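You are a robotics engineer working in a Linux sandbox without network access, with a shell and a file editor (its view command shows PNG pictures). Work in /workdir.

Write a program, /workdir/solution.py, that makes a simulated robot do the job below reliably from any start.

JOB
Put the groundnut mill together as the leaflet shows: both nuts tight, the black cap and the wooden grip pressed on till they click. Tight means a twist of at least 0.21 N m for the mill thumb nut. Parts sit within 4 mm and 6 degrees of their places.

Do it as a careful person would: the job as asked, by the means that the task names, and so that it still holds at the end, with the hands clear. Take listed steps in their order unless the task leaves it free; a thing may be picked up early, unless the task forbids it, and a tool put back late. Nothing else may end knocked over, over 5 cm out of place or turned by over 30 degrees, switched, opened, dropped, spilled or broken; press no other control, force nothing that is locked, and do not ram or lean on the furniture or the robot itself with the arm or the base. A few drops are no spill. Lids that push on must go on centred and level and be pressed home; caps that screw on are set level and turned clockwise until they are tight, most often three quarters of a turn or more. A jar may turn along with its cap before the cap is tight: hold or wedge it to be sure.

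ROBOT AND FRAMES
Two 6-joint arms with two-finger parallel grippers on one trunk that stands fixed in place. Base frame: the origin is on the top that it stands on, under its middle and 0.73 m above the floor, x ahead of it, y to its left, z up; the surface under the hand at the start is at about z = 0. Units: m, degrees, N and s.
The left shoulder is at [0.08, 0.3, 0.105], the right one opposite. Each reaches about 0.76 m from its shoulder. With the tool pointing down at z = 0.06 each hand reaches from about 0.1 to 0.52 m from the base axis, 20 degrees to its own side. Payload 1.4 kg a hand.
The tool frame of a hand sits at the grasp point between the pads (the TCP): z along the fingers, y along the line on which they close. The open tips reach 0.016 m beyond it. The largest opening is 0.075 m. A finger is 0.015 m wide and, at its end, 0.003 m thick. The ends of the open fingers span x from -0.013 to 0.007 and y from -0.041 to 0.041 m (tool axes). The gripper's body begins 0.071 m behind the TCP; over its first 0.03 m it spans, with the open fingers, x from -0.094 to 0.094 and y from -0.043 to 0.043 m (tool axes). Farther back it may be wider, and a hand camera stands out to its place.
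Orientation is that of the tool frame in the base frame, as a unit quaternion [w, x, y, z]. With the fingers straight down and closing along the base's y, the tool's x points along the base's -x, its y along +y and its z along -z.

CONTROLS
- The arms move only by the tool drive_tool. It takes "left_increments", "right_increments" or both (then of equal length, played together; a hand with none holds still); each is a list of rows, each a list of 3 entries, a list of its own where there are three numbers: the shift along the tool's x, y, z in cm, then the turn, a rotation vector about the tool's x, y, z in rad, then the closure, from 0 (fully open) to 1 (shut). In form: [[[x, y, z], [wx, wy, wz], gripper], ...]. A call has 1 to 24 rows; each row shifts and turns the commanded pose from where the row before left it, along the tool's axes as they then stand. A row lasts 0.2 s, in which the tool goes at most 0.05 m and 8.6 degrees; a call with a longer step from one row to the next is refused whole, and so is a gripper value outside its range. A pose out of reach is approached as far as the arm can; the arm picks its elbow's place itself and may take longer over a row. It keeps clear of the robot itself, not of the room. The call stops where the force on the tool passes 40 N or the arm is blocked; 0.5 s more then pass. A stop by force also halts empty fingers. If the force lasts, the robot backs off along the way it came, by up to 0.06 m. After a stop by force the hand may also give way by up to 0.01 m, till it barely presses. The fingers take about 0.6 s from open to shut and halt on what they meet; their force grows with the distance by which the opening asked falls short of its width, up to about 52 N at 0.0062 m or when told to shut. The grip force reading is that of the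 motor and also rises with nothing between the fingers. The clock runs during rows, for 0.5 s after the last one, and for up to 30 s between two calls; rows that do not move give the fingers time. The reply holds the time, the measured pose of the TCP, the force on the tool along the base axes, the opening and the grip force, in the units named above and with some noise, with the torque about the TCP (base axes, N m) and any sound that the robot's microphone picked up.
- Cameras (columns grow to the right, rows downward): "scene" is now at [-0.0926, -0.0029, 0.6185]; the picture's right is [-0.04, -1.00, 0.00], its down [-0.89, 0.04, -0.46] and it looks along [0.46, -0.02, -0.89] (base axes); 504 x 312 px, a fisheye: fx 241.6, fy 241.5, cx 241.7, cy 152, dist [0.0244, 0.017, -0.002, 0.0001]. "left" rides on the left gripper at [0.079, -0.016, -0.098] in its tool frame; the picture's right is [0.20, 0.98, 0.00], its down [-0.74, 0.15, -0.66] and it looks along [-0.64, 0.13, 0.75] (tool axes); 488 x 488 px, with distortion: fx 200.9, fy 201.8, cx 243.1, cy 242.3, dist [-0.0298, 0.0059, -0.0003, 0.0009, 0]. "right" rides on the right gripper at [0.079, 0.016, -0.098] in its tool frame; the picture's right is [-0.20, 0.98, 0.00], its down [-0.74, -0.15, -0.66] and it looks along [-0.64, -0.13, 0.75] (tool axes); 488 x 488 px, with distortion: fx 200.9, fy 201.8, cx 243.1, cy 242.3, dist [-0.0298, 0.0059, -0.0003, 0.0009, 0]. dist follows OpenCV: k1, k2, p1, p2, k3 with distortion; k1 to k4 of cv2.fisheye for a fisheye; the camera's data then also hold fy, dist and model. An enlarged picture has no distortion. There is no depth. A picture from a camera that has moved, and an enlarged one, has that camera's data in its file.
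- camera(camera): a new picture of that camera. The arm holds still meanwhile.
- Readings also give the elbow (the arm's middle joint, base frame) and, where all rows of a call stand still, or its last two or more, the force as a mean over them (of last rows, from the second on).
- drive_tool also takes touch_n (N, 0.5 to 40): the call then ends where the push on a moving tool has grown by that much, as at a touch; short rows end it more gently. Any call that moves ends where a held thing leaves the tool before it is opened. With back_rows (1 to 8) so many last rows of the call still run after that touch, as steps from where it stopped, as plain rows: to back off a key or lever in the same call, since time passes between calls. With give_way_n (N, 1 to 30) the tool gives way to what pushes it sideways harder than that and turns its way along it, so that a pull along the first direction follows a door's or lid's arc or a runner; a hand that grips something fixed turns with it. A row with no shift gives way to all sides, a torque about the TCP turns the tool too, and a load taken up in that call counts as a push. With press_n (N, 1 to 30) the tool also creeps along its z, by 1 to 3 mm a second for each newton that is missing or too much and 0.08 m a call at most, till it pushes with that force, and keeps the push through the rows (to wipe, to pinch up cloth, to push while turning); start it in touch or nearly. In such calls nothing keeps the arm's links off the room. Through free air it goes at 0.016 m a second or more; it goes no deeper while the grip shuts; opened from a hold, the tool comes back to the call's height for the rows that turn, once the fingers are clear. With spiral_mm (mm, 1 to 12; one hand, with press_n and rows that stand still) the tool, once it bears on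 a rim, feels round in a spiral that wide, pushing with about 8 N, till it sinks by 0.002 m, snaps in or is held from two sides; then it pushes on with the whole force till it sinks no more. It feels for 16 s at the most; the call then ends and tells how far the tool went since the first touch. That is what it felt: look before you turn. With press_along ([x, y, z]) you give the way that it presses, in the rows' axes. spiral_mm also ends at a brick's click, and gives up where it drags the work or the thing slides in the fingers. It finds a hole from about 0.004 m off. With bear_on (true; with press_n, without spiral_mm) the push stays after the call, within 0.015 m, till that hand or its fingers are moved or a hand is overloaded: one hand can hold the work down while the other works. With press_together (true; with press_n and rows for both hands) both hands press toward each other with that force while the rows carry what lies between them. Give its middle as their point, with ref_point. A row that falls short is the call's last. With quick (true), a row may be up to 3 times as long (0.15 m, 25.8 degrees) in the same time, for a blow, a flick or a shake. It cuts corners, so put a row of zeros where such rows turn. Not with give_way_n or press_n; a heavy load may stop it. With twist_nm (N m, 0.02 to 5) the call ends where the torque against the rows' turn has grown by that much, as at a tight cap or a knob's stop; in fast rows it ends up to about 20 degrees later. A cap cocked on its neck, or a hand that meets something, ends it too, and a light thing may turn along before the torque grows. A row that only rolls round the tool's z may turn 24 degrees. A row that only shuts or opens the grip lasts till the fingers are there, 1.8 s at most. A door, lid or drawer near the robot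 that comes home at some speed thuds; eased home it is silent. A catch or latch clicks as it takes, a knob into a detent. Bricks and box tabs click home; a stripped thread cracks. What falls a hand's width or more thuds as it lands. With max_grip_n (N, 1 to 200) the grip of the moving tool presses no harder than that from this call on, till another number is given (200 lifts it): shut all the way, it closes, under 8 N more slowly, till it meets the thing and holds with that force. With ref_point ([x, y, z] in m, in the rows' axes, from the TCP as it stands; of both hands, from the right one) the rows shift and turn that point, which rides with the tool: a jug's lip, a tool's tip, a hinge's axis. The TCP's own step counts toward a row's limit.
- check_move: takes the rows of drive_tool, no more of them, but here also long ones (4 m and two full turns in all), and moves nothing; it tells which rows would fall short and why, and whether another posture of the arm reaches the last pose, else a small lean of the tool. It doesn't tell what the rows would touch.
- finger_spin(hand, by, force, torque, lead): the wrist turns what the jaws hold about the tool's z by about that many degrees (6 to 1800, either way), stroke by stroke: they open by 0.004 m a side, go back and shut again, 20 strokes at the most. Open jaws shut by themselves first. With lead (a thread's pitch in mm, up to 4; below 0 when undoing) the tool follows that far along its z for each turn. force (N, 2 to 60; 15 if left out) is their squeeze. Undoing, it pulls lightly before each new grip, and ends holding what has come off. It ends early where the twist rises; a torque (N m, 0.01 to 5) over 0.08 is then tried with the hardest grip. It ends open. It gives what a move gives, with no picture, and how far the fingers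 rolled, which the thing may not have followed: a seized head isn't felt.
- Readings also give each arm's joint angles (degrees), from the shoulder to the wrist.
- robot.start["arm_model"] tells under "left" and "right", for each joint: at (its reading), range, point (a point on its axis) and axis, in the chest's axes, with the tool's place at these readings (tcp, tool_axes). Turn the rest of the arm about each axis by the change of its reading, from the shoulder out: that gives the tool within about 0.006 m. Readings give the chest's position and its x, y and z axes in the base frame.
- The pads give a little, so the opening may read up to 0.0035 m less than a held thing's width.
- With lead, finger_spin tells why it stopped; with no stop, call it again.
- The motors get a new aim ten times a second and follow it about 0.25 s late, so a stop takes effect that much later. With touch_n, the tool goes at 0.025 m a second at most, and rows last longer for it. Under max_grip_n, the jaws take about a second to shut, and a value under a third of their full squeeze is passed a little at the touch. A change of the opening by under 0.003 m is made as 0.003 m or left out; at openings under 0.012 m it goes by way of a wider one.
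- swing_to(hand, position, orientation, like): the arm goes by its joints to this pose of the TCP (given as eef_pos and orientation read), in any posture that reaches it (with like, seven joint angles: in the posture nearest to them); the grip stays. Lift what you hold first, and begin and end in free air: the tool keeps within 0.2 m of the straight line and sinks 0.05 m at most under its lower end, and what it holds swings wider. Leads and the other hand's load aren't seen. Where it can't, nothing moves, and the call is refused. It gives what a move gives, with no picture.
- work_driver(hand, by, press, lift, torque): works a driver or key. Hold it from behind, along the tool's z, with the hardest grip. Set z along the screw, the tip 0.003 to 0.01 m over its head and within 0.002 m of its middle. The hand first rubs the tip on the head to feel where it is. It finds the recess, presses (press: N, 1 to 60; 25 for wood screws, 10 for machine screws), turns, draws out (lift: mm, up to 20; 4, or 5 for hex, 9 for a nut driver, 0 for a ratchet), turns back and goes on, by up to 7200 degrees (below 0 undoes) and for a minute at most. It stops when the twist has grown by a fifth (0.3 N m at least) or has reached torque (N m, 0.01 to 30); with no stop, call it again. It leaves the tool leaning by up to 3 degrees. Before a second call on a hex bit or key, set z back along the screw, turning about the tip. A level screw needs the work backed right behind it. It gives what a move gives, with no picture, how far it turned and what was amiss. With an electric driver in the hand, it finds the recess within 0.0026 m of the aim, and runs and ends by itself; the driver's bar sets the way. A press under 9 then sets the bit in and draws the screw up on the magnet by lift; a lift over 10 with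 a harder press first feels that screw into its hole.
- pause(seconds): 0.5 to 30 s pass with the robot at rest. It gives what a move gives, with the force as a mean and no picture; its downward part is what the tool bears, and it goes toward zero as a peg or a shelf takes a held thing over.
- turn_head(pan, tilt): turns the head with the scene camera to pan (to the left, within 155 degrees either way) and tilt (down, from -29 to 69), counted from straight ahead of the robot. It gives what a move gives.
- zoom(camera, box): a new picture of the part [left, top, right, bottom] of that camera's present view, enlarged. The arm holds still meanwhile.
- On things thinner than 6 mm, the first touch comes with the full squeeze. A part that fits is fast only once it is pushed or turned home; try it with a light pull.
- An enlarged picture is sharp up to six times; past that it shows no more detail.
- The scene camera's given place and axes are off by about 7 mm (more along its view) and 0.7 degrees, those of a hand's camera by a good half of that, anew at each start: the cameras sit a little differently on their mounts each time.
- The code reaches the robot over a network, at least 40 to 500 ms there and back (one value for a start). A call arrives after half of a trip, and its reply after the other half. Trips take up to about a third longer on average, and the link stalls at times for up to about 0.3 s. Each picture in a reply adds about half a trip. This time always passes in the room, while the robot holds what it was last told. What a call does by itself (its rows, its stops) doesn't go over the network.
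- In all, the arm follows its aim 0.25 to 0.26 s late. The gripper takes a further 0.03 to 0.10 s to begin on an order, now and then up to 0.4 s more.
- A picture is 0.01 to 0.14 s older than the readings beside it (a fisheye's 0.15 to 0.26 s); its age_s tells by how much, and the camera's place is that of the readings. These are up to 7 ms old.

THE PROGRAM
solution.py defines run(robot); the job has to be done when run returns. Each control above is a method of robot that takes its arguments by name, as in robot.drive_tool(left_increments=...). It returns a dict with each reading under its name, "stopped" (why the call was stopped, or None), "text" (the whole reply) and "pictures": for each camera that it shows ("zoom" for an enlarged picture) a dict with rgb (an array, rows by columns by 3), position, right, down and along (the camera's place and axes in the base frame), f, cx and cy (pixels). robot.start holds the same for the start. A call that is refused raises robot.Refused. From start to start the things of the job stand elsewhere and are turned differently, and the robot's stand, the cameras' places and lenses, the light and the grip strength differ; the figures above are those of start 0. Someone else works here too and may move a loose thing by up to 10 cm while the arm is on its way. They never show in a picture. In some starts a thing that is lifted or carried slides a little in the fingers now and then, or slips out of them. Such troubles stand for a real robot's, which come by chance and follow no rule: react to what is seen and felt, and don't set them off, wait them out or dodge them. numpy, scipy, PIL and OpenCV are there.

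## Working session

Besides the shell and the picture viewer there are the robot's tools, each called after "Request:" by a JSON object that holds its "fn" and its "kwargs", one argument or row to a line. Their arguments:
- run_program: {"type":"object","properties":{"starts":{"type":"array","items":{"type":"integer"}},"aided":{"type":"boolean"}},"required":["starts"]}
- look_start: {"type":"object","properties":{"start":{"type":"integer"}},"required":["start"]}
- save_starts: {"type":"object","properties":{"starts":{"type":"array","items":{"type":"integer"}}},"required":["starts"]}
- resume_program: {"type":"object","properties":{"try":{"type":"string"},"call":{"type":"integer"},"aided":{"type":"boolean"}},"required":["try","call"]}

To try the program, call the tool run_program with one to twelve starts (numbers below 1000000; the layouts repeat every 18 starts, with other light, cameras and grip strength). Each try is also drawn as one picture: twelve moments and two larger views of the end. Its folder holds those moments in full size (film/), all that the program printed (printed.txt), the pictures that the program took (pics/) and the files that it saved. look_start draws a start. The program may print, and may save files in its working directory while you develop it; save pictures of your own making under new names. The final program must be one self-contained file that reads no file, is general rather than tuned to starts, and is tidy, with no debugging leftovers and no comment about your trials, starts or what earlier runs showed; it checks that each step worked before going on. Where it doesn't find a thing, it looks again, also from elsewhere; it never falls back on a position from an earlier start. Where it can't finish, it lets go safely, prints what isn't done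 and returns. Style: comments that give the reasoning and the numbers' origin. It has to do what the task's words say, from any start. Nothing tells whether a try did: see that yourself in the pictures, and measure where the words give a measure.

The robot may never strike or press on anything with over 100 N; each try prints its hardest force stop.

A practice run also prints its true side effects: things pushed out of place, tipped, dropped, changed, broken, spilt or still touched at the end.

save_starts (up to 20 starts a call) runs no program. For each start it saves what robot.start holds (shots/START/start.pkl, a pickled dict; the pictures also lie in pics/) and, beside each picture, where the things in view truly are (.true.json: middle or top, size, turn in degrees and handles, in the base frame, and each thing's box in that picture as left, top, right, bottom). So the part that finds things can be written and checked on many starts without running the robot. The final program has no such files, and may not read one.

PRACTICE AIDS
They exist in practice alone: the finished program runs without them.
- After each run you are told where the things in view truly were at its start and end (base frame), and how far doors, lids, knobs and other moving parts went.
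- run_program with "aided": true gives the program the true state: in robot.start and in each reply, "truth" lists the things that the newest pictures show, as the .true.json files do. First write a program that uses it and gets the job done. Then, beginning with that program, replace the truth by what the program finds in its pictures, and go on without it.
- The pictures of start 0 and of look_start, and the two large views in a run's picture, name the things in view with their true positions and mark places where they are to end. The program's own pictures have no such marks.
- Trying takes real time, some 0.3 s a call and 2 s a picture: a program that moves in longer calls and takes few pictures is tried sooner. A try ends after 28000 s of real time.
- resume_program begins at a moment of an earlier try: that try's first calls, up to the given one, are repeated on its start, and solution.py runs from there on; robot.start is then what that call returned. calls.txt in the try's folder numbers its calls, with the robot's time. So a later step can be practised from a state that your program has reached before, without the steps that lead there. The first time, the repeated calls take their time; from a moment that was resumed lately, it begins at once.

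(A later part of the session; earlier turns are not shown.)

```bash
cd /workdir/dev; cat p5_find.py p7_plan.py
```

```text
# ----------------------------------------------------------------------------
# Finding things on the table by colour, outline and edges.
# ----------------------------------------------------------------------------
def stitched(tiles, focal=850.0):
    """One picture from enlarged pictures that a camera took without moving."""
    ends = [(np.array([[0, 0], t["rgb"].shape[1::-1]]) - [t["cx"], t["cy"]]) / t["f"] for t in tiles]
    low, high = np.min(ends, (0, 1)), np.max(ends, (0, 1))
    size = tuple(int(n) for n in (high - low) * focal)
    total, weight = 0, 1e-6
    for tile in tiles:
        k = focal / tile["f"]
        warp = np.c_[np.eye(2) * k, -low * focal - k * np.array([tile["cx"], tile["cy"]])]
        ramps = [np.minimum(np.arange(n) + 1, n - np.arange(n)) for n in tile["rgb"].shape[:2]]
        share = cv2.warpAffine(np.minimum.outer(*ramps).astype(np.float32) ** 2, warp, size)[..., None]
        total += share * cv2.warpAffine(tile["rgb"], warp, size, borderMode=cv2.BORDER_REPLICATE)
        weight += share
    return dict(tiles[0], rgb=(total / weight).astype(np.uint8), f=focal, cx=-low[0] * focal, cy=-low[1] * focal)


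class Colours:
    """Sorts a view's pixels by their colour against the green table's, which
    cancels the camera's cast and the light. warm is log(red / green), cool is
    log(blue / green) and bright is log(green), each less the table's."""

    def __init__(self, view):
        log = cv2.GaussianBlur(view.log, (0, 0), 0.7)
        r, g, b = log.transpose(2, 0, 1)
        green = (g - r > 0.07) & (2 * g - r - b > 0.08) & (g > 3.6)
        r, g, b = (log - (np.median(log[green], 0) if green.any() else 0)).transpose(2, 0, 1)
        self.warm, self.cool, self.bright = r - g, b - g, g
        self.blank = view.rgb.max(2) == 0
        # Measured (warm, cool): table within 0.06 of nought, greys (0.17, 0.1 to 0.2),
        # wood (0.42, -0.1 to -0.25), brass (0.38, -0.67), red paint (0.9, 0.1).
        red = self.warm > 0.6
        gold = ~red & (self.cool < -0.38) & (self.warm > 0.12)
        wood = ~red & ~gold & (self.warm > 0.29) & (self.cool < 0.03)
        # Black gloss mirrors the table's green, but darker than any shadow.
        self.table = ~gold & (0.7 * self.warm + 0.3 * self.cool < 0.085) & (self.bright > -0.8)
        grey = ~(red | gold | wood | self.table | self.blank)
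        self.masks = {"red": red, "gold": gold, "wood": wood,
                      "light": grey & (self.bright > -0.65), "dark": grey & (self.bright < -0.15)}


def silhouette(view, scene, grown=0):
    """The pixels that the scene's solids cover, widened by `grown` pixels."""
    mask = np.zeros((view.height, view.width), np.uint8)
    for solids, T in scene:
        for solid in solids:
            points = carry(T, solid.hull())
            if np.max((points - view.eye[:3, 3]) @ view.eye[:3, 2]) > 0.01:
                cv2.fillConvexPoly(mask, cv2.convexHull(np.round(view.project(points)).astype(np.int32)), 1)
    return cv2.dilate(mask, np.ones((2 * grown + 1,) * 2, np.uint8)) > 0


def outline_match(view, image, kind, poses, fine=True):
    """For each pose, the image's mean within the part's outline less that just
    outside it. For an image that is 1 on the part's colour, a true pose gives about 1."""
    def seen(points, poses):
        return view.project(points @ poses[:, :3, :3].transpose(0, 2, 1) + poses[:, None, :3, 3])

    scores = view.pick(image, seen(kind.patch if fine else kind.core, poses), 0.5).mean(1)
    likely = scores > (0 if fine else 0.55)
    angles = np.linspace(0, 2 * np.pi, 33 if fine else 13)[1:]
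    ways = np.c_[np.cos(angles), np.sin(angles)]
    corners = seen(kind.corners, poses[likely])
    rim = np.take_along_axis(corners, np.argmax(corners @ ways.T, 1)[..., None], 1)
    rim = np.concatenate([rim, (rim + np.roll(rim, 1, 1)) / 2], 1)
    ways = np.vstack([ways, unit(ways + np.roll(ways, 1, 0))])
    scale = view.focal[0] / np.linalg.norm(poses[likely, :3, 3] - view.eye[:3, 3], axis=1)
    scores[likely] -= view.pick(image, rim + ways * scale[:, None, None] * (2 if fine else 5) * MM, 0.5).mean(1)
    return np.where(likely, scores, 0)


def grid(low, high, step):
    x, y = np.meshgrid(*[np.arange(a, b + step / 2, step) for a, b in zip(low[:2], high[:2])])
    return np.c_[x.ravel(), y.ravel(), 0 * x.ravel()]


def search(view, colours, kind, rest, low, high, known, yaws=None, count=1):
    """Looks for a part that rests on the table in the pose `rest`, at any turn,
    with its middle between the corners low and high. `known` is the scene of
    things already placed. Returns (score, pose) for the likely spots, best first."""
    image = colours.masks[kind.colour].astype(np.float32)
    image[silhouette(view, known, 1) | colours.blank] = 0.5
    middle = carry(rest, kind.middle)
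    if yaws is None:
        period = kind.period if rest[2, 2] ** 2 > 0.9 else 2 * np.pi
        yaws = np.arange(0, period + 1e-6, min(7 * MM / kind.size, 15 * DEG))
    spots = grid(low, high, np.clip(kind.size / 10, 3 * MM, 7 * MM)) + middle[2] * UP
    # Only spots near a rim of the right colour can hold the part.
    span = int(kind.size * view.focal[0] / length(spots.mean(0) - view.eye[:3, 3])) | 1
    share = view.pick(cv2.blur((image > 0.7).astype(np.float32), (span, span)), view.project(spots), 0)
    spots = spots[(share > 0.04) & (view.pick(cv2.dilate(colours.table.astype(np.uint8), np.ones((3 * span,) * 2)),
                                             view.project(spots), 0) > 0)]
    if len(spots) == 0:
        return []
    poses = np.tile([upright((0, 0, 0), yaw) @ shifted(rest, -middle) for yaw in yaws], (len(spots), 1, 1, 1))
    poses[..., :3, 3] += spots[:, None]
    scores = np.stack([outline_match(view, image, kind, poses[:, j], False) for j in range(len(yaws))], 1)
    found = []
    while len(found) < 14 and scores.max() > 0.25 and sum(f[0] > 1.35 for f in found) < count:
        i, j = np.unravel_index(np.argmax(scores), scores.shape)
        # Trying the other quarter turns too tells the ends and sides of a nearly even part apart.
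        quarters = range(int(round((yaws[-1] - yaws[0]) / (np.pi / 2))) or 1)
        starts = [turned_about(poses[i, j], n * np.pi / 2 * UP, spots[i]) for n in quarters]
        found.append(max((judged(view, colours, image, kind, T, known) for T in starts), key=lambda f: f[0]))
        scores[np.linalg.norm(spots - spots[i], axis=1) < kind.size + 8 * MM] = 0
    return sorted(found, key=lambda f: -f[0])


def judged(view, colours, image, kind, T, known):
    """Fits the part's edges from T. The score adds outline and edges, each up to
    1, and takes off for a grey of the wrong shade."""
    for step in (3 * MM, 2 * MM, 1 * MM):
        turns = (0, -0.7, 0.7) if kind.period or abs(T[2, 2]) < 0.9 else (0,)
        near = np.array([shifted(turned_about(T, UP * n * step / kind.size, carry(T, kind.middle)), by)
                         for by in grid([-step] * 2, [step] * 2, step) for n in turns])
        scores = outline_match(view, image, kind, near)
        T = near[np.argmax(scores)]
    if scores.max() < 0.3:
        return float(scores.max()), T
    spread = ([3 * MM, 3 * MM, 0.3 * MM], [0.2 * DEG, 0.2 * DEG, 5 * DEG])
    T, support, _ = max((fit([view], kind.solids, T, known, spread, reach=reach * MM) for reach in (1.5, 4)),
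                        key=lambda f: f[1])
    if kind.bore:
        # The bore is what tells a burr from the cooker's discs of the same size.
        support = (support + edge_support(view, kind.bore, T, known)) / 2
    score = outline_match(view, image, kind, T[None])[0] + support
    if kind.shade is not None:
        pixels = view.project(carry(T, kind.patch))
        pixels = pixels[view.pick(image, pixels, 0) > 0.7]
        if len(pixels):
            cool, bright = (np.percentile(view.pick(i, pixels, 0), 60) for i in (colours.cool, colours.bright))
            score -= max(abs(cool - kind.shade[0]) - 0.03, 0) * 6 + max(abs(bright - kind.shade[1]) - 0.25, 0) * 2
    return float(score), T


# ----------------------------------------------------------------------------
# Free space, grasps and routes.
# ----------------------------------------------------------------------------
def hand_balls(gap):
    """Balls (x, y, z, radius in tool axes) that cover a hand and its camera."""
    balls = []
    for z, xs, radius, out in ((13.5, (-1, 4.5), 2.5, 1.5), (6, (-6, -1, 4), 3, 2), (-3, (-12, -4, 3.5), 4.5, 3.5),
                               (-14, (-21, -9, 2), 6.5, 5), (-28, (-30, -14, 0), 9, 7),
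                               (-45, (-42, -22, -2), 11, 9), (-60, (-50, -26, -2), 13, 9)):
        balls += [(x, side * (gap / MM / 2 + out), z, radius) for x in xs for side in (-1, 1)]
    balls += [(x, y, -89, 19) for x in (-76, -53, -30, -8) for y in (-25, 0, 25)]
    balls += [(-44, 0, -125, 36), (-44, 0, -160, 36), (25, 0, -98, 14), (50, 0, -100, 16),
              (86, -12, -106, 21), (86, 12, -106, 21)]
    return np.array(balls) * MM


def arm_balls(linkage, q):
    """Centres of balls of radius LINK that cover the arm from shoulder to wrist."""
    shoulder, elbow, wrist, cross = np.moveaxis(linkage.skeleton(q), -2, 0)
    flat = unit((cross - linkage.base) * [1, 1, 0])
    motor = cross + 0.045 * np.cross(unit(cross - wrist), np.cross(UP, flat))
    return np.stack([shoulder + s * (elbow - shoulder) for s in (0.2, 0.4, 0.6, 0.8)]
                    + [elbow + s * (wrist - elbow) for s in (0, 0.2, 0.4, 0.6, 0.8, 1)] + [cross, motor], -2)


LINK = 0.042


class Space:
    """What is in the way: the table, points on the things on it, and the wall on its left."""

    def __init__(self, points, wall):
        self.tree, self.wall = cKDTree(points), wall

    def room(self, centres, radii):
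        gap = self.tree.query(centres, distance_upper_bound=float(np.max(radii)) + 0.04)[0]
        return np.minimum(np.minimum(gap, self.wall - centres[..., 1]) - radii, 0.04)

    def clearance(self, arm, q, gap, load=None):
        """The least distance from arm, hand and load (points in tool axes) to anything,
        for each row of joints. The fingertips may come five times as near to the table."""
        T = arm.tools(q)
        balls, links = hand_balls(gap), arm_balls(arm.linkage, q) + arm.drift
        centres = balls[:, :3] @ T[:, :3, :3].transpose(0, 2, 1) + T[:, None, :3, 3]
        small = balls[:, 3] < 0.01
        least = [self.room(centres[:, small], balls[small, 3]), self.room(centres[:, ~small], balls[~small, 3]),
                 self.room(links, LINK), (centres[..., 2] - balls[:, 3]) * np.where(balls[:, 2] > -0.02, 5, 1)]
        # The hand against its own upper arm and base.
        own = np.concatenate([links[:, :4], np.tile(arm.linkage.base + arm.drift + UP * [[-0.03], [0.02]], (len(q), 1, 1))], 1)
        outer = centres[:, [0, 1, -12, -10, -2, -1]]
        least.append(np.linalg.norm(outer[:, :, None] - own[:, None], axis=3).min(2) - LINK - 0.035)
        if load is not None:
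            points = load @ T[:, :3, :3].transpose(0, 2, 1) + T[:, None, :3, 3]
            least += [self.room(points, 0.002), points[..., 2],
                      np.linalg.norm(points[:, :, None] - own[:, None], axis=3).min(2) - LINK - 0.01]
        return np.min([each.min(1) for each in least], 0)

    def merit(self, arm, tools, gap):
        """How good tool poses are, from 0 (only just possible) to 1 (ample room and reach)."""
        q = arm.joints(tools.reshape(-1, 4, 4))
        merit = np.minimum((arm.linkage.slack(q) - 3 * DEG) / (10 * DEG), 1)
        able = merit > 0
        if able.any():
            merit[able] = np.minimum(merit[able], (self.clearance(arm, q[able], gap) - 3 * MM) / (9 * MM))
        return merit.reshape(tools.shape[:-2])

    def route(self, arm, goal, gap, load=None):
        """Joint angles that lead from where the arm is to `goal` through free air:
        the shortest way over a net of way points, its legs checked only as needed."""
        ends = np.array([arm.q, goal])
        raised = arm.joints(lifted(arm.tools(ends), [0.025, 0.05, 0.09, 0.15])).reshape(-1, 6)
        back = arm.joints([T @ pose((0, 0, -d)) for T in arm.tools(ends) for d in (0.04, 0.08)])
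        inward = -np.sign(arm.linkage.base[1])
        net = [arm.joints(pose([*(arm.linkage.base[:2] + r * np.array([np.cos(a), np.sin(a)])), z], hand_axes(a, t * DEG)))
               for a in inward * np.arange(-30, 91, 15) * DEG for r in (0.2, 0.29, 0.38, 0.47)
               for z, t in ((0.1, 15), (0.18, 25), (0.27, 42), (0.36, 70))]
        nodes = np.vstack([raised, back, net])
        nodes = nodes[arm.linkage.slack(nodes) > 3 * DEG]
        nodes = np.vstack([ends, nodes[self.clearance(arm, nodes, gap, load) > 0.008]])
        places, tight = arm.tools(nodes)[:, :3, 3], self.clearance(arm, ends, gap, load)
        far = (np.linalg.norm(places[:, None] - places, axis=2)
               + 0.1 * np.linalg.norm(nodes[:, None] - nodes, axis=2))
        for margin in (0.022, 0.012):
            cost, checked = far + 0.03, set()
            for _ in range(400):
                total, before = dijkstra(cost, indices=0, return_predecessors=True)
                if not np.isfinite(total[1]):
                    break
                chain = [1]
                while chain[0]:
                    chain.insert(0, before[chain[0]])
                legs = [leg for leg in zip(chain, chain[1:]) if leg not in checked]
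                if not legs:
                    return nodes[chain]
                for i, j in legs:
                    checked.add((i, j))
                    q = np.linspace(nodes[i], nodes[j], int(far[i, j] / 0.012) + 2)
                    # Close to a tight start or goal the margin may be as small as it is there.
                    away = np.linalg.norm(arm.tools(q)[:, None, :3, 3] - places[:2], axis=2)
                    needed = np.minimum(np.min(tight - 0.002 + 0.15 * away, 1), margin)
                    if np.any(self.clearance(arm, q, gap, load) < needed):
                        cost[i, j] = cost[j, i] = np.inf
        raise Trouble(f"there is no free way for the {arm.side} arm")


class Grasp:
    """A way to hold a part: the tool's pose in the part's frame and the width
    between the pads (given in mm and degrees). `slant` leans the whole hand about its
    heading, for a sloping wall. `cost` counts against it when there is a choice."""

    def __init__(self, point, heading, tilt, width, floor=0.0, depth=None, slant=0.0, cost=0.0):
        lean = turn(slant * DEG * np.array([np.cos(heading * DEG), np.sin(heading * DEG), 0]))
        axes = lean @ hand_axes(heading * DEG, tilt * DEG)
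        if depth is None:
            # The pads take the point as deep between them as leaves the tips 3 mm over the floor.
            spare = point[2] - floor - 3 - 6 * abs(axes[2, 0])
            depth = np.clip(16 - spare / max(-axes[2, 2], 0.1), 3, 13)
        self.tool = pose((np.array(point) - axes @ [1, 0, depth]) * MM, axes)
        self.point, self.width, self.slanted = np.array(point) * MM, width * MM, lean @ UP if slant else None
        self.gap = min(self.width + (24 if slant else 18) * MM, WIDEST)
        self.cost = cost + abs(min(abs(tilt), abs(abs(tilt) - 90)) - 25) / 200


def grasps_for(name):
    tilts = (-15, 0, 12, 22, 28, 34, 39, 43)
    sideways = [s * t for s in (-1, 1) for t in range(50, 131, 8)]
    if name in ("lower burr", "upper burr"):
        return [Grasp((0, 0, 9), 0, t, 55) for t in tilts]
    if name == "bowl":
        return [Grasp((0, 0, 17), 0, t, 35.8, floor=5) for t in tilts]
    if name == "spindle":
        return [Grasp((0, 0, z), 0, t, 10) for z in (100, 120, 140) for t in (35, 45, 55, 65, 75, 85)]
    if name == "hopper":
        # Across the cone's wall, which slopes by 33 degrees, and clear of the ears.
        return [Grasp((47 * np.cos(a * DEG), 47 * np.sin(a * DEG), 39), a + 90 * s, t, 5, depth=5, slant=33 * s)
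                for a in range(30, 151, 12) for s in (-1, 1) for t in tilts]
    if name == "bridge":
        # Across the middle ring the fingers can turn 24 degrees before they meet the bar.
        return ([Grasp((x, 0, 8), 0, t, 13.6) for x in (-32, 32) for t in tilts]
                + [Grasp((0, 0, 8), h, t, 24, cost=0.1) for h in (-24, -12, 12, 24) for t in tilts])
    if name == "crank":
        return ([Grasp((x, 0, 8), h, t, 13.4) for x in (30, 55) for h in (0, 180) for t in tilts]
                + [Grasp((0, 0, 8), h, t, 24, cost=0.1) for h in (-24, 24, 156, 204) for t in tilts]
                + [Grasp((92, 0, 29), h, t, 7.6, floor=15, cost=0.3) for h in range(0, 360, 20) for t in tilts])
    if name == "grip":
        return [Grasp((0, 0, 20), 0, t, 23.6, depth=9) for t in sideways]
    height, width = {"worm": (22, 24.2), "nut": (13, 29.2), "collar": (19, 22), "cap": (11, 22)}[name]
    return [Grasp((0, 0, height), 0, t, width) for t in tilts]


def alike(kind, T):
    """The poses in which a part at T looks the same."""
    period = kind.period or 10 * DEG
    return np.array([T @ upright((0, 0, 0), a) for a in np.arange(0, 2 * np.pi - 1e-6, period)])


def lifted(poses, heights):
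    out = np.repeat(poses[..., None, :, :], len(heights), -3)
    out[..., 2, 3] += heights
    return out
```

```bash
cd /workdir/dev; cat p8_table.py p9_job.py
```

```text
# ----------------------------------------------------------------------------
# What is where, and the moves that every step shares.
# ----------------------------------------------------------------------------
class Seat:
    """A part's place in the stand's frame (mm). `entry` is the part's height as
    it first meets what it goes on. A part that `slides` finds its own way down."""

    def __init__(self, name, height, entry, x=0, yaw=0, slides=False):
        self.name, self.entry, self.height, self.slides = name, entry * MM, height * MM, slides
        self.place = upright((x * MM, 0, height * MM), yaw * DEG)


# In the leaflet's order. The stand's x points to the left; the leaflet has the crank to the right.
SEATS = [Seat("bowl", 26, 59), Seat("spindle", 28, 59),
         Seat("lower burr", 59, 215, slides=True), Seat("upper burr", 74, 215, slides=True),
         Seat("worm", 95, 215, slides=True), Seat("hopper", 90.5, 215), Seat("bridge", 143, 215),
         Seat("nut", 157, 178, x=POST), Seat("nut", 157, 178, x=-POST), Seat("collar", 157, 215),
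         Seat("crank", 187, 215, yaw=180), Seat("cap", 201, 215), Seat("grip", 202, 228, x=-92)]

PARK = np.array([0, 130, 75, 40, 0, 0]) * DEG  # folded up and back, out of the head's view
BENCH = np.array([0.04, -0.45]), np.array([0.68, 0.62])  # all of the table that the arms reach
STAND_SKIN = skin_of(STAND, 4 * MM)


class Part:
    def __init__(self, name, T):
        self.name, self.kind, self.T = name, KINDS[name], T

    @property
    def middle(self):
        return carry(self.T, self.kind.middle)


def rests_of(name):
    """The poses in which a part may rest on the table, the usual one first."""
    if name == "grip":  # on its bulge and its narrow end
        return [pose((0, 0, 11.8 * MM), spins(1, 86.7 * DEG))]
    return [np.eye(4)]


class Table:
    def __init__(self, robot):
        self.robot = robot
        self.arms = [Arm(robot, "left"), Arm(robot, "right")]
        self.stand = self.holder = self.head = self.left_edge = None
        self.loose, self.fitted, self.clutter = [], [], np.zeros((0, 3))
        self.held = None  # (arm, part, the part's pose in tool axes)

    def scene(self, but=None):
        """Everything with a known shape and place."""
        things = [self.holder] * (self.holder is not None) + self.fitted + self.loose
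        return [(STAND, self.stand)] + [(p.kind.solids, p.T) for p in things if p is not but]

    def space(self, arm, but=(), more=()):
        things = [self.holder] * (self.holder is not None) + self.fitted + self.loose + list(more)
        other = self.arms[arm is self.arms[0]]
        ways = unit([w for w in np.ndindex(5, 5, 5) if 0 in w or 4 in w] - np.array(2))
        balls = np.vstack([arm_balls(other.linkage, PARK), other.linkage.base, other.linkage.base - 0.04 * UP,
                           carry(other.linkage.tool(PARK), hand_balls(0.05)[::5, :3]),
                           [(-0.06, 0, z) for z in np.arange(0, 0.7, 0.04)]])  # the last are the head's pole
        # A grab rail runs along the wall, 35 mm beyond the table's edge; the wall is 85 mm beyond.
        rail = [(x, self.left_edge + 0.035, z) for x in np.arange(-0.4, 0.7, 0.01) for z in (0.28, 0.3, 0.32)]
        return Space(np.vstack([carry(self.stand, STAND_SKIN), self.clutter, rail,
                                (balls[:, None] + LINK * ways).reshape(-1, 3) + arm.drift]
                               + [carry(p.T, p.kind.skin) for p in things if p not in but]),
                     self.left_edge + 0.08)

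    # ---- looking with the head

    def head_view(self, points=None):
        """The head's view of some points, or else of the whole table."""
        if points is not None:
            return View(self.robot.zoom(camera="scene", box=self.head.box_around(points))["pictures"]["zoom"],
                        self.head.eye)
        pixels = self.head.project(grid(*BENCH, 0.1))
        low = np.maximum(pixels.min(0), 0)
        high = np.minimum(pixels.max(0) + 10, [self.head.width, self.head.height])
        side = 134  # enlarged nearly four times, a pixel is under a millimetre
        lefts, tops = (np.linspace(a, b - side, int(np.ceil((b - a - 8) / (side - 8)))).astype(int).tolist()
                       for a, b in zip(low, high))
        return View(stitched([self.robot.zoom(camera="scene", box=[x, y, x + side, y + side])["pictures"]["zoom"]
                              for x in lefts for y in tops]), self.head.eye)

    def find_stand(self, view):
        """Finds the stand, and corrects the head camera so that it stands level on z = 0."""
        found = search(view, Colours(view), KINDS["plate"], np.eye(4), *BENCH, [])
        if not found:
            raise Trouble("the stand does not show")
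        rough = found[0][1]
        starts = sorted((slide_to_edges(view, STAND, turned_about(rough, UP * a * DEG, rough[:3, 3]), [], 0.015)
                         for a in range(-12, 13, 2)), key=lambda start: -start[1])
        T, support, _ = max((fit([view], STAND, T, [], (0.01, [0.7 * DEG, 0.7 * DEG, 10 * DEG]), rough)
                             for T, _ in starts[:3]), key=lambda f: f[1])
        if support < 0.45:
            raise Trouble("the stand does not show")
        level = upright([*T[:2, 3], 0], yaw_of(T))
        view.eye = self.head.eye = level @ inverse(T) @ view.eye
        self.stand = upright(level[:3, 3], np.pi / 2 + wrap(yaw_of(T) - np.pi / 2, np.pi))

    def survey(self, names):
        """Parks the arms and finds the named parts, and all else that is in the way."""
        for arm in self.arms:
            self.park(arm)
        view = self.head_view()
        if self.stand is None:
            self.find_stand(view)
        colours = Colours(view)
        self.loose, self.holder = [], None
        # Large and brightly coloured things first: they then explain their share of the picture.
        for name in ("holder", "bowl", "hopper", "crank", "bridge", "nut", "grip", "upper burr",
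                     "lower burr", "collar", "worm", "cap"):
            count = 1 if name == "holder" else names.count(name)
            found = search(view, colours, KINDS[name], rests_of(name)[0], *BENCH, self.scene(), count=count)
            parts = [Part(name, T) for score, T in found[:count] if score > 0.9]
            if name != "holder":
                self.loose += parts
            elif parts:
                self.holder = parts[0]
                if "spindle" in names:
                    self.loose.append(Part("spindle", shifted(self.holder.T, 6 * MM * UP)))
        self.map_clutter(view, colours)

    def map_clutter(self, view, colours):
        """Whatever is neither table nor a known thing is taken to be as big as it could
        be: a column on each spot, as high as the picture stays covered above it."""
        links = [([Lathe([(0, -70), (70, -35), (70, 35), (0, 70)])], pose(centre)) for arm in self.arms
                 for centre in np.vstack([arm_balls(arm.linkage, arm.q)[:5], arm.linkage.base])]
        plates = [([box(-55, 55, -125, 125, 0, 20)], pose(arm.linkage.base * [1, 1, 0])) for arm in self.arms]
        known = silhouette(view, self.scene() + links + plates, 5) | colours.blank
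        spots = grid(BENCH[0] - [0, 0.1], BENCH[1] + 0.08, 0.008)
        on_table = view.pick(colours.table & ~colours.blank, view.project(spots), False)
        self.left_edge = float(np.percentile(spots[on_table & (spots[:, 0] > 0.2), 1], 99.8))
        strange = cv2.morphologyEx((~colours.table & ~known).astype(np.uint8), cv2.MORPH_OPEN, np.ones((3, 3))) > 0
        spots = spots[spots[:, 1] < self.left_edge - 0.012]
        columns = spots[:, None] + np.arange(0, 0.28, 0.008)[:, None] * UP
        pixels = view.project(columns)
        covered = view.pick(strange, pixels, False)
        standing = np.cumprod(covered | ~view.inside(pixels) | view.pick(known, pixels, True), 1) > 0
        standing &= np.cumsum(covered[:, ::-1] | ~view.inside(pixels)[:, ::-1], 1)[:, ::-1] > 0
        self.clutter = columns[standing & covered[:, :1]]

    # ---- moving

    def travel(self, arm, goal, gap=None):
        """Takes the arm through free air to a tool pose or to joint angles."""
        goal = arm.joints(goal) if np.ndim(goal) == 2 else goal
        if arm.linkage.slack(goal) < 0:
            raise Trouble(f"a pose is out of the {arm.side} arm's reach")
        load, width = None, max(arm.opening, gap or 0)
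        if self.held and self.held[0] is arm:
            load = carry(self.held[2], skin_of(self.held[1].kind.solids, 0.012))
        nodes = self.space(arm).route(arm, goal, width, load) if self.stand is not None else [arm.q, goal]
        path = []
        for a, b in zip(nodes, nodes[1:]):
            step = inverse(arm.tools(a)) @ arm.tools(b)
            count = int(max(length(step[:3, 3]) / 0.028, np.abs(b - a).max() / (5 * DEG))) + 3
            path += [a + (b - a) * (1 - np.cos(np.pi * (n + 1) / count)) / 2 for n in range(count)]
        stopped = arm.follow(path, gap and [gap] * len(path))
        if stopped:
            raise Trouble(f"the {arm.side} arm was stopped on its way: {stopped}")

    def park(self, arm):
        if np.abs(arm.q - PARK).max() > 4 * DEG:
            self.travel(arm, PARK, None if self.held else WIDEST)

    def bring_out(self, arm):
        """Only one arm is out at a time. Its first move is to get its bearings."""
        self.park(self.arms[arm is self.arms[0]])
        if arm.home_drift is None:
            heading = np.arctan2(*(self.stand[:2, 3] - arm.linkage.base[:2])[::-1])
            back = np.array([np.cos(heading), np.sin(heading), 0])
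            views = np.array([pose(self.stand[:3, 3] - d * back + z * UP, hand_axes(heading, t * DEG))
                              for d in (0.13, 0.18, 0.23, 0.28) for z, t in ((0.17, 18), (0.21, 24), (0.25, 32))])
            q = arm.joints(views)
            room = np.where(arm.linkage.slack(q) > 6 * DEG, self.space(arm).clearance(arm, np.nan_to_num(q), WIDEST), -1)
            self.travel(arm, views[np.argmax(room)])
            self.get_bearings(arm, rough=True)
        arm.drift = arm.home_drift

    def get_bearings(self, arm, rough=False):
        """Corrects the arm's readings by how its camera sees the stand."""
        view = arm.look(carry(self.stand, hull_of(STAND) * (1.5 if rough else 1.1)))
        others = self.scene()[1:] + [arm.hand()] + self.load()
        T, spread = self.stand, (6 * MM, 1.5 * DEG)
        if rough:
            T, spread = slide_to_edges(view, STAND, T, others, 0.045)[0], (0.025, 5 * DEG)
            T = fit([view], STAND, T, others, spread, self.stand, 10 * MM)[0]
        pivot = carry(inverse(self.stand), arm.tool[:3, 3])
        fits = [fit([view], STAND, start, others, spread, self.stand, 4 * MM, pivot)
                for start in (T, slide_to_edges(view, STAND, T, others, 0.012)[0])]
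        T, support, _ = max(fits, key=lambda f: f[1])
        if support < 0.3:
            raise Trouble(f"the {arm.side} hand's camera does not make out the stand")
        arm.is_at(self.stand @ inverse(T) @ arm.tool)
        arm.home_drift = arm.drift

    def load(self):
        """The held part as a scene."""
        return [(self.held[1].kind.solids, self.held[0].tool @ self.held[2])] if self.held else []


# ----------------------------------------------------------------------------
# Choosing how to move a part, taking it up and putting it on.
# ----------------------------------------------------------------------------
class Move:
    """A part goes from `source` to `target` (its poses, each spun about its own
    axis to suit the grasp). It enters turned by `twist`."""

    def __init__(self, merit, arm, grasp, source, target, twist=0.0):
        self.merit, self.arm, self.grasp = merit, arm, grasp
        self.source, self.target, self.twist = source, target, twist


def approach(name, grasp, T):
    """The offset from which the hand goes straight to its grasp on a part at T."""
    tool = T @ grasp.tool
    if name == "spindle" and T[2, 2] > 0.9:
        return -0.045 * tool[:3, 2]
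    if grasp.slanted is not None:
        return 0.045 * T[:3, :3] @ grasp.slanted
    near = carry(T, KINDS[name].skin)
    near = near[np.linalg.norm((near - tool[:3, 3])[:, :2], axis=1) < 0.03]
    return UP * (near[:, 2].max() - tool[2, 3] + 0.035)


class Fitter(Table):
    def pick_merits(self, space, arm, name, T, grasps):
        """For each grasp, how well the arm can take the part from T, and in which spin."""
        spun = alike(KINDS[name], T)
        tools = spun[None] @ np.array([g.tool for g in grasps])[:, None]
        ways = np.zeros(tools.shape[:2] + (4, 3))
        for i, grasp in enumerate(grasps):
            way = T[:3, :3].T @ approach(name, grasp, T)
            ways[i] = np.array([0, 0.5, 1, 0])[:, None] * ((spun[:, :3, :3] @ way)[:, None] if T[2, 2] > 0.9
                                                           else T[:3, :3] @ way)
        ways[..., 3, 2] = 0.05
        tools = np.repeat(tools[:, :, None], 4, 2)
        tools[..., :3, 3] += ways
        merits = space.merit(arm, tools, grasps[0].gap).min(2)
        # Of equally good ways, the one with the wrist straightest; the closing line level.
        q = np.nan_to_num(arm.joints(tools[:, :, 0]))
        merits = merits - 0.1 * np.abs(q[..., 5]) - (T[2, 2] < 0.9) * np.abs(tools[:, :, 0, 2, 1]) * (merits > 0) * merits
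        return merits.max(1), spun[merits.argmax(1)]

    def seat_merits(self, space, arm, seat, tools, width):
        """For each tool pose on the part, how well the arm can bring it to its seat,
        in which spin, and with which twist."""
        spun = alike(KINDS[seat.name], self.stand @ seat.place)
        lowest = seat.entry - 0.05 if seat.slides else seat.height + 6 * MM
        heights = np.linspace(lowest, seat.entry + 9 * MM, 4) - seat.height
        paths = lifted(spun[None] @ tools[:, None], heights)
        merits = space.merit(arm, paths, width + 8 * MM)
        twists = np.zeros(merits.shape[:2])
        if seat.name == "bridge":  # above the studs it is free to turn on the spindle
            for twist in np.array([-15, 15, -30, 30]) * DEG:
                top = space.merit(arm, turned_about(np.eye(4), twist * UP, self.stand[:3, 3]) @ paths[:, :, 3], width)
                better = top - 0.2 > merits[..., 3]
                twists[better], merits[better, 3] = twist, top[better] - 0.1
        q = np.nan_to_num(arm.joints(paths[:, :, 0]))
        merits = merits.min(2) - 0.1 * np.abs(q[..., 5])
        best = merits.argmax(1)
        return merits.max(1), spun[best], twists[np.arange(len(best)), best]

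    def direct_move(self, part, seat, earlier=()):
        """The best way to take a part straight to its seat, or None. `earlier`
        lists (part, seat) for the steps that will have been done by then."""
        grasps, moves = grasps_for(part.name), []
        for arm in self.arms:
            space = self.space(arm, [part] + [p for p, _ in earlier],
                               [Part(s.name, self.stand @ s.place) for _, s in earlier])
            picks, sources = self.pick_merits(space, arm, part.name, part.T, grasps)
            puts, targets, twists = self.seat_merits(space, arm, seat, np.array([g.tool for g in grasps]),
                                                     max(g.width for g in grasps))
            both = np.minimum(picks, puts)
            i = np.argmax(np.where(both > 0.1, both + 0.2 * (picks + puts) - [g.cost for g in grasps], -9))
            if both[i] > 0.1:
                moves.append(Move(both[i] - grasps[i].cost, arm, grasps[i], sources[i], targets[i], twists[i]))
        return max(moves, key=lambda move: move.merit, default=None)

    # ---- taking up

    def take(self, part, move):
        arm, grasp, kind = move.arm, move.grasp, part.kind
        self.bring_out(arm)
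        part.T = move.source
        way = approach(part.name, grasp, part.T)
        self.travel(arm, shifted(part.T @ grasp.tool, way), grasp.gap)
        self.sight(arm, part, rough=True)
        arm.settle(shifted(part.T @ grasp.tool, 0.75 * way), within=2 * MM)
        self.sight(arm, part)
        if arm.line(shifted(part.T @ grasp.tool, 2 * MM * UP), touch_n=25):
            raise Trouble(f"the fingers met something on their way to the {part.name}")
        self.sight(arm, part)
        arm.settle(part.T @ grasp.tool, within=1 * MM)
        hold = inverse(arm.tool) @ part.T
        arm.set_gap(0)
        if abs(arm.opening + 1.5 * MM - grasp.width) > 4 * MM:
            raise Trouble(f"the fingers closed to {arm.opening / MM:.0f} mm on the {part.name}")
        hold[1, 3] -= carry(hold, grasp.point)[1]  # closing has centred it
        self.loose.remove(part)
        self.held = arm, part, hold
        self.grasp = grasp
        if arm.line(shifted(arm.tool, 0.05 * UP)):
            raise Trouble(f"the {part.name} could not be lifted")
        self.see_hold()

    def sight(self, arm, part, rough=False):
        """Corrects the arm's drift, and the part's turn, by how the hand's camera sees the part."""
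        kind, margin = part.kind, 0.022 if rough else 0.006
        corners = carry(part.T, kind.corners)
        view = arm.look(np.vstack([corners + margin * way for way in np.vstack([np.eye(3), -np.eye(3)])]))
        others, T = self.scene(but=part) + [arm.hand()], part.T
        if rough and part.name != "spindle":
            rest = shifted(T, -part.middle * [1, 1, 0])
            turns = [0] if not kind.period and T[2, 2] > 0.9 else np.arange(-6, 7, 3) * DEG
            found = search(view, Colours(view), kind, rest, part.middle - margin, part.middle + margin, others, turns)
            if not found or found[0][0] < 0.6:
                raise Trouble(f"the {part.name} is not where it was")
            T = found[0][1]
        elif rough:
            T = slide_to_edges(view, kind.solids, T, others, margin)[0]
        spread = ([0.01, 0.01, 0.004] if rough else 0.002, np.array([0.7, 0.7, 3]) * DEG)
        T, support, _ = fit([view], kind.solids, T, others, spread, part.T, 3 * MM)
        if support < 0.25:
            raise Trouble(f"the {part.name} is not where it was")
        arm.drift = arm.drift + part.middle - carry(T, kind.middle)
        if kind.period or part.T[2, 2] < 0.9:
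            part.T = turned_about(part.T, UP * turn_of(T @ inverse(part.T))[2], part.middle)

    def see_hold(self):
        """Measures how the part sits in the fingers."""
        arm, part, hold = self.held
        if abs(arm.opening + 1.5 * MM - self.grasp.width) > 5 * MM:
            self.held = None
            raise Trouble(f"the {part.name} has slipped out of the fingers")
        corners = carry(arm.tool @ hold, part.kind.corners)
        view = arm.look(np.vstack([corners + 0.006 * way for way in np.vstack([np.eye(3), -np.eye(3)])]))
        view.eye = arm.mount
        fingers = [(hand_solids(arm.opening), np.eye(4))]
        spread = (np.array([1.5, 0.7, 1.5]) * MM, np.array([2, 3, 2]) * DEG)
        seen, support, _ = fit([view], part.kind.solids, hold, fingers, spread, reach=2.5 * MM, pivot=self.grasp.point)
        if not part.kind.period:  # a round part's spin does not show
            seen = pose(seen[:3, 3], turn(swing(hold[:3, 2], seen[:3, 2])) @ hold[:3, :3])
        self.held = arm, part, seen

    # ---- putting on

    def see_spindle(self, arm):
        """Measures how the spindle leans in its bore, and returns its pose."""
        spindle = next(p for p in self.fitted if p.name == "spindle")
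        view = arm.look(carry(spindle.T, [[x, y, z] for x in (-0.012, 0.012) for y in (-0.012, 0.012) for z in (0.14, 0.195)]))
        others = self.scene(but=spindle) + [arm.hand()] + self.load()
        upright_pose = self.stand @ SEATS[1].place
        T, support, _ = fit([view], spindle.kind.solids, spindle.T, others, (0.3 * MM, 0.8 * DEG), upright_pose,
                            3 * MM, np.array([0, 0, 0.015]))
        return T

    def put_on(self, seat, move):
        arm, part, hold = self.held
        arm.drift = arm.home_drift

        def tool_at(height, twist=0.0, off=np.zeros(3)):
            T = shifted(turned_about(move.target, twist * UP, move.target[:3, 3]), UP * (height - seat.height) + off)
            return T @ inverse(self.held[2])

        self.travel(arm, tool_at(seat.entry + 12 * MM, move.twist))
        for _ in range(2):
            self.get_bearings(arm)
            self.see_hold()
            off = np.zeros(3)
            if seat.entry > 0.2 and seat.name in ("lower burr", "upper burr", "worm", "bridge"):
                off = (carry(self.see_spindle(arm), [0, 0, 0.187]) - self.stand[:3, 3]) * [1, 1, 0]
            arm.settle(tool_at(seat.entry + 5 * MM, move.twist, off), self.held[2][:3, 3])
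        lowest = max(seat.entry - 0.05, seat.height) if seat.slides else seat.height
        for height in np.linspace(seat.entry - 8 * MM, lowest, 4):
            stopped = arm.line(tool_at(height, 0, off * (height - 0.04) / 0.175), 0.025, touch_n=20)
            if stopped:
                break
        arm.set_gap(self.grasp.width + 10 * MM)
        part.T, self.held = move.target, None
        self.fitted.append(part)
        arm.line(shifted(arm.tool, UP * (seat.entry + 0.012 - lowest)))

    def begin(self):
        for arm in self.arms:
            self.travel(arm, pose([0.33, arm.tool[1, 3], 0.3], hand_axes(0, 50 * DEG)))
            self.park(arm)
            arm.find_mount()
        self.robot.turn_head(pan=8, tilt=54)
        self.head = View(self.robot.camera(camera="scene")["pictures"]["scene"])
        self.survey([seat.name for seat in SEATS])

    def step(self, seat):
        part = next(p for p in self.loose if p.name == seat.name)
        move = self.direct_move(part, seat)
        self.take(part, move)
        self.put_on(seat, move)
```

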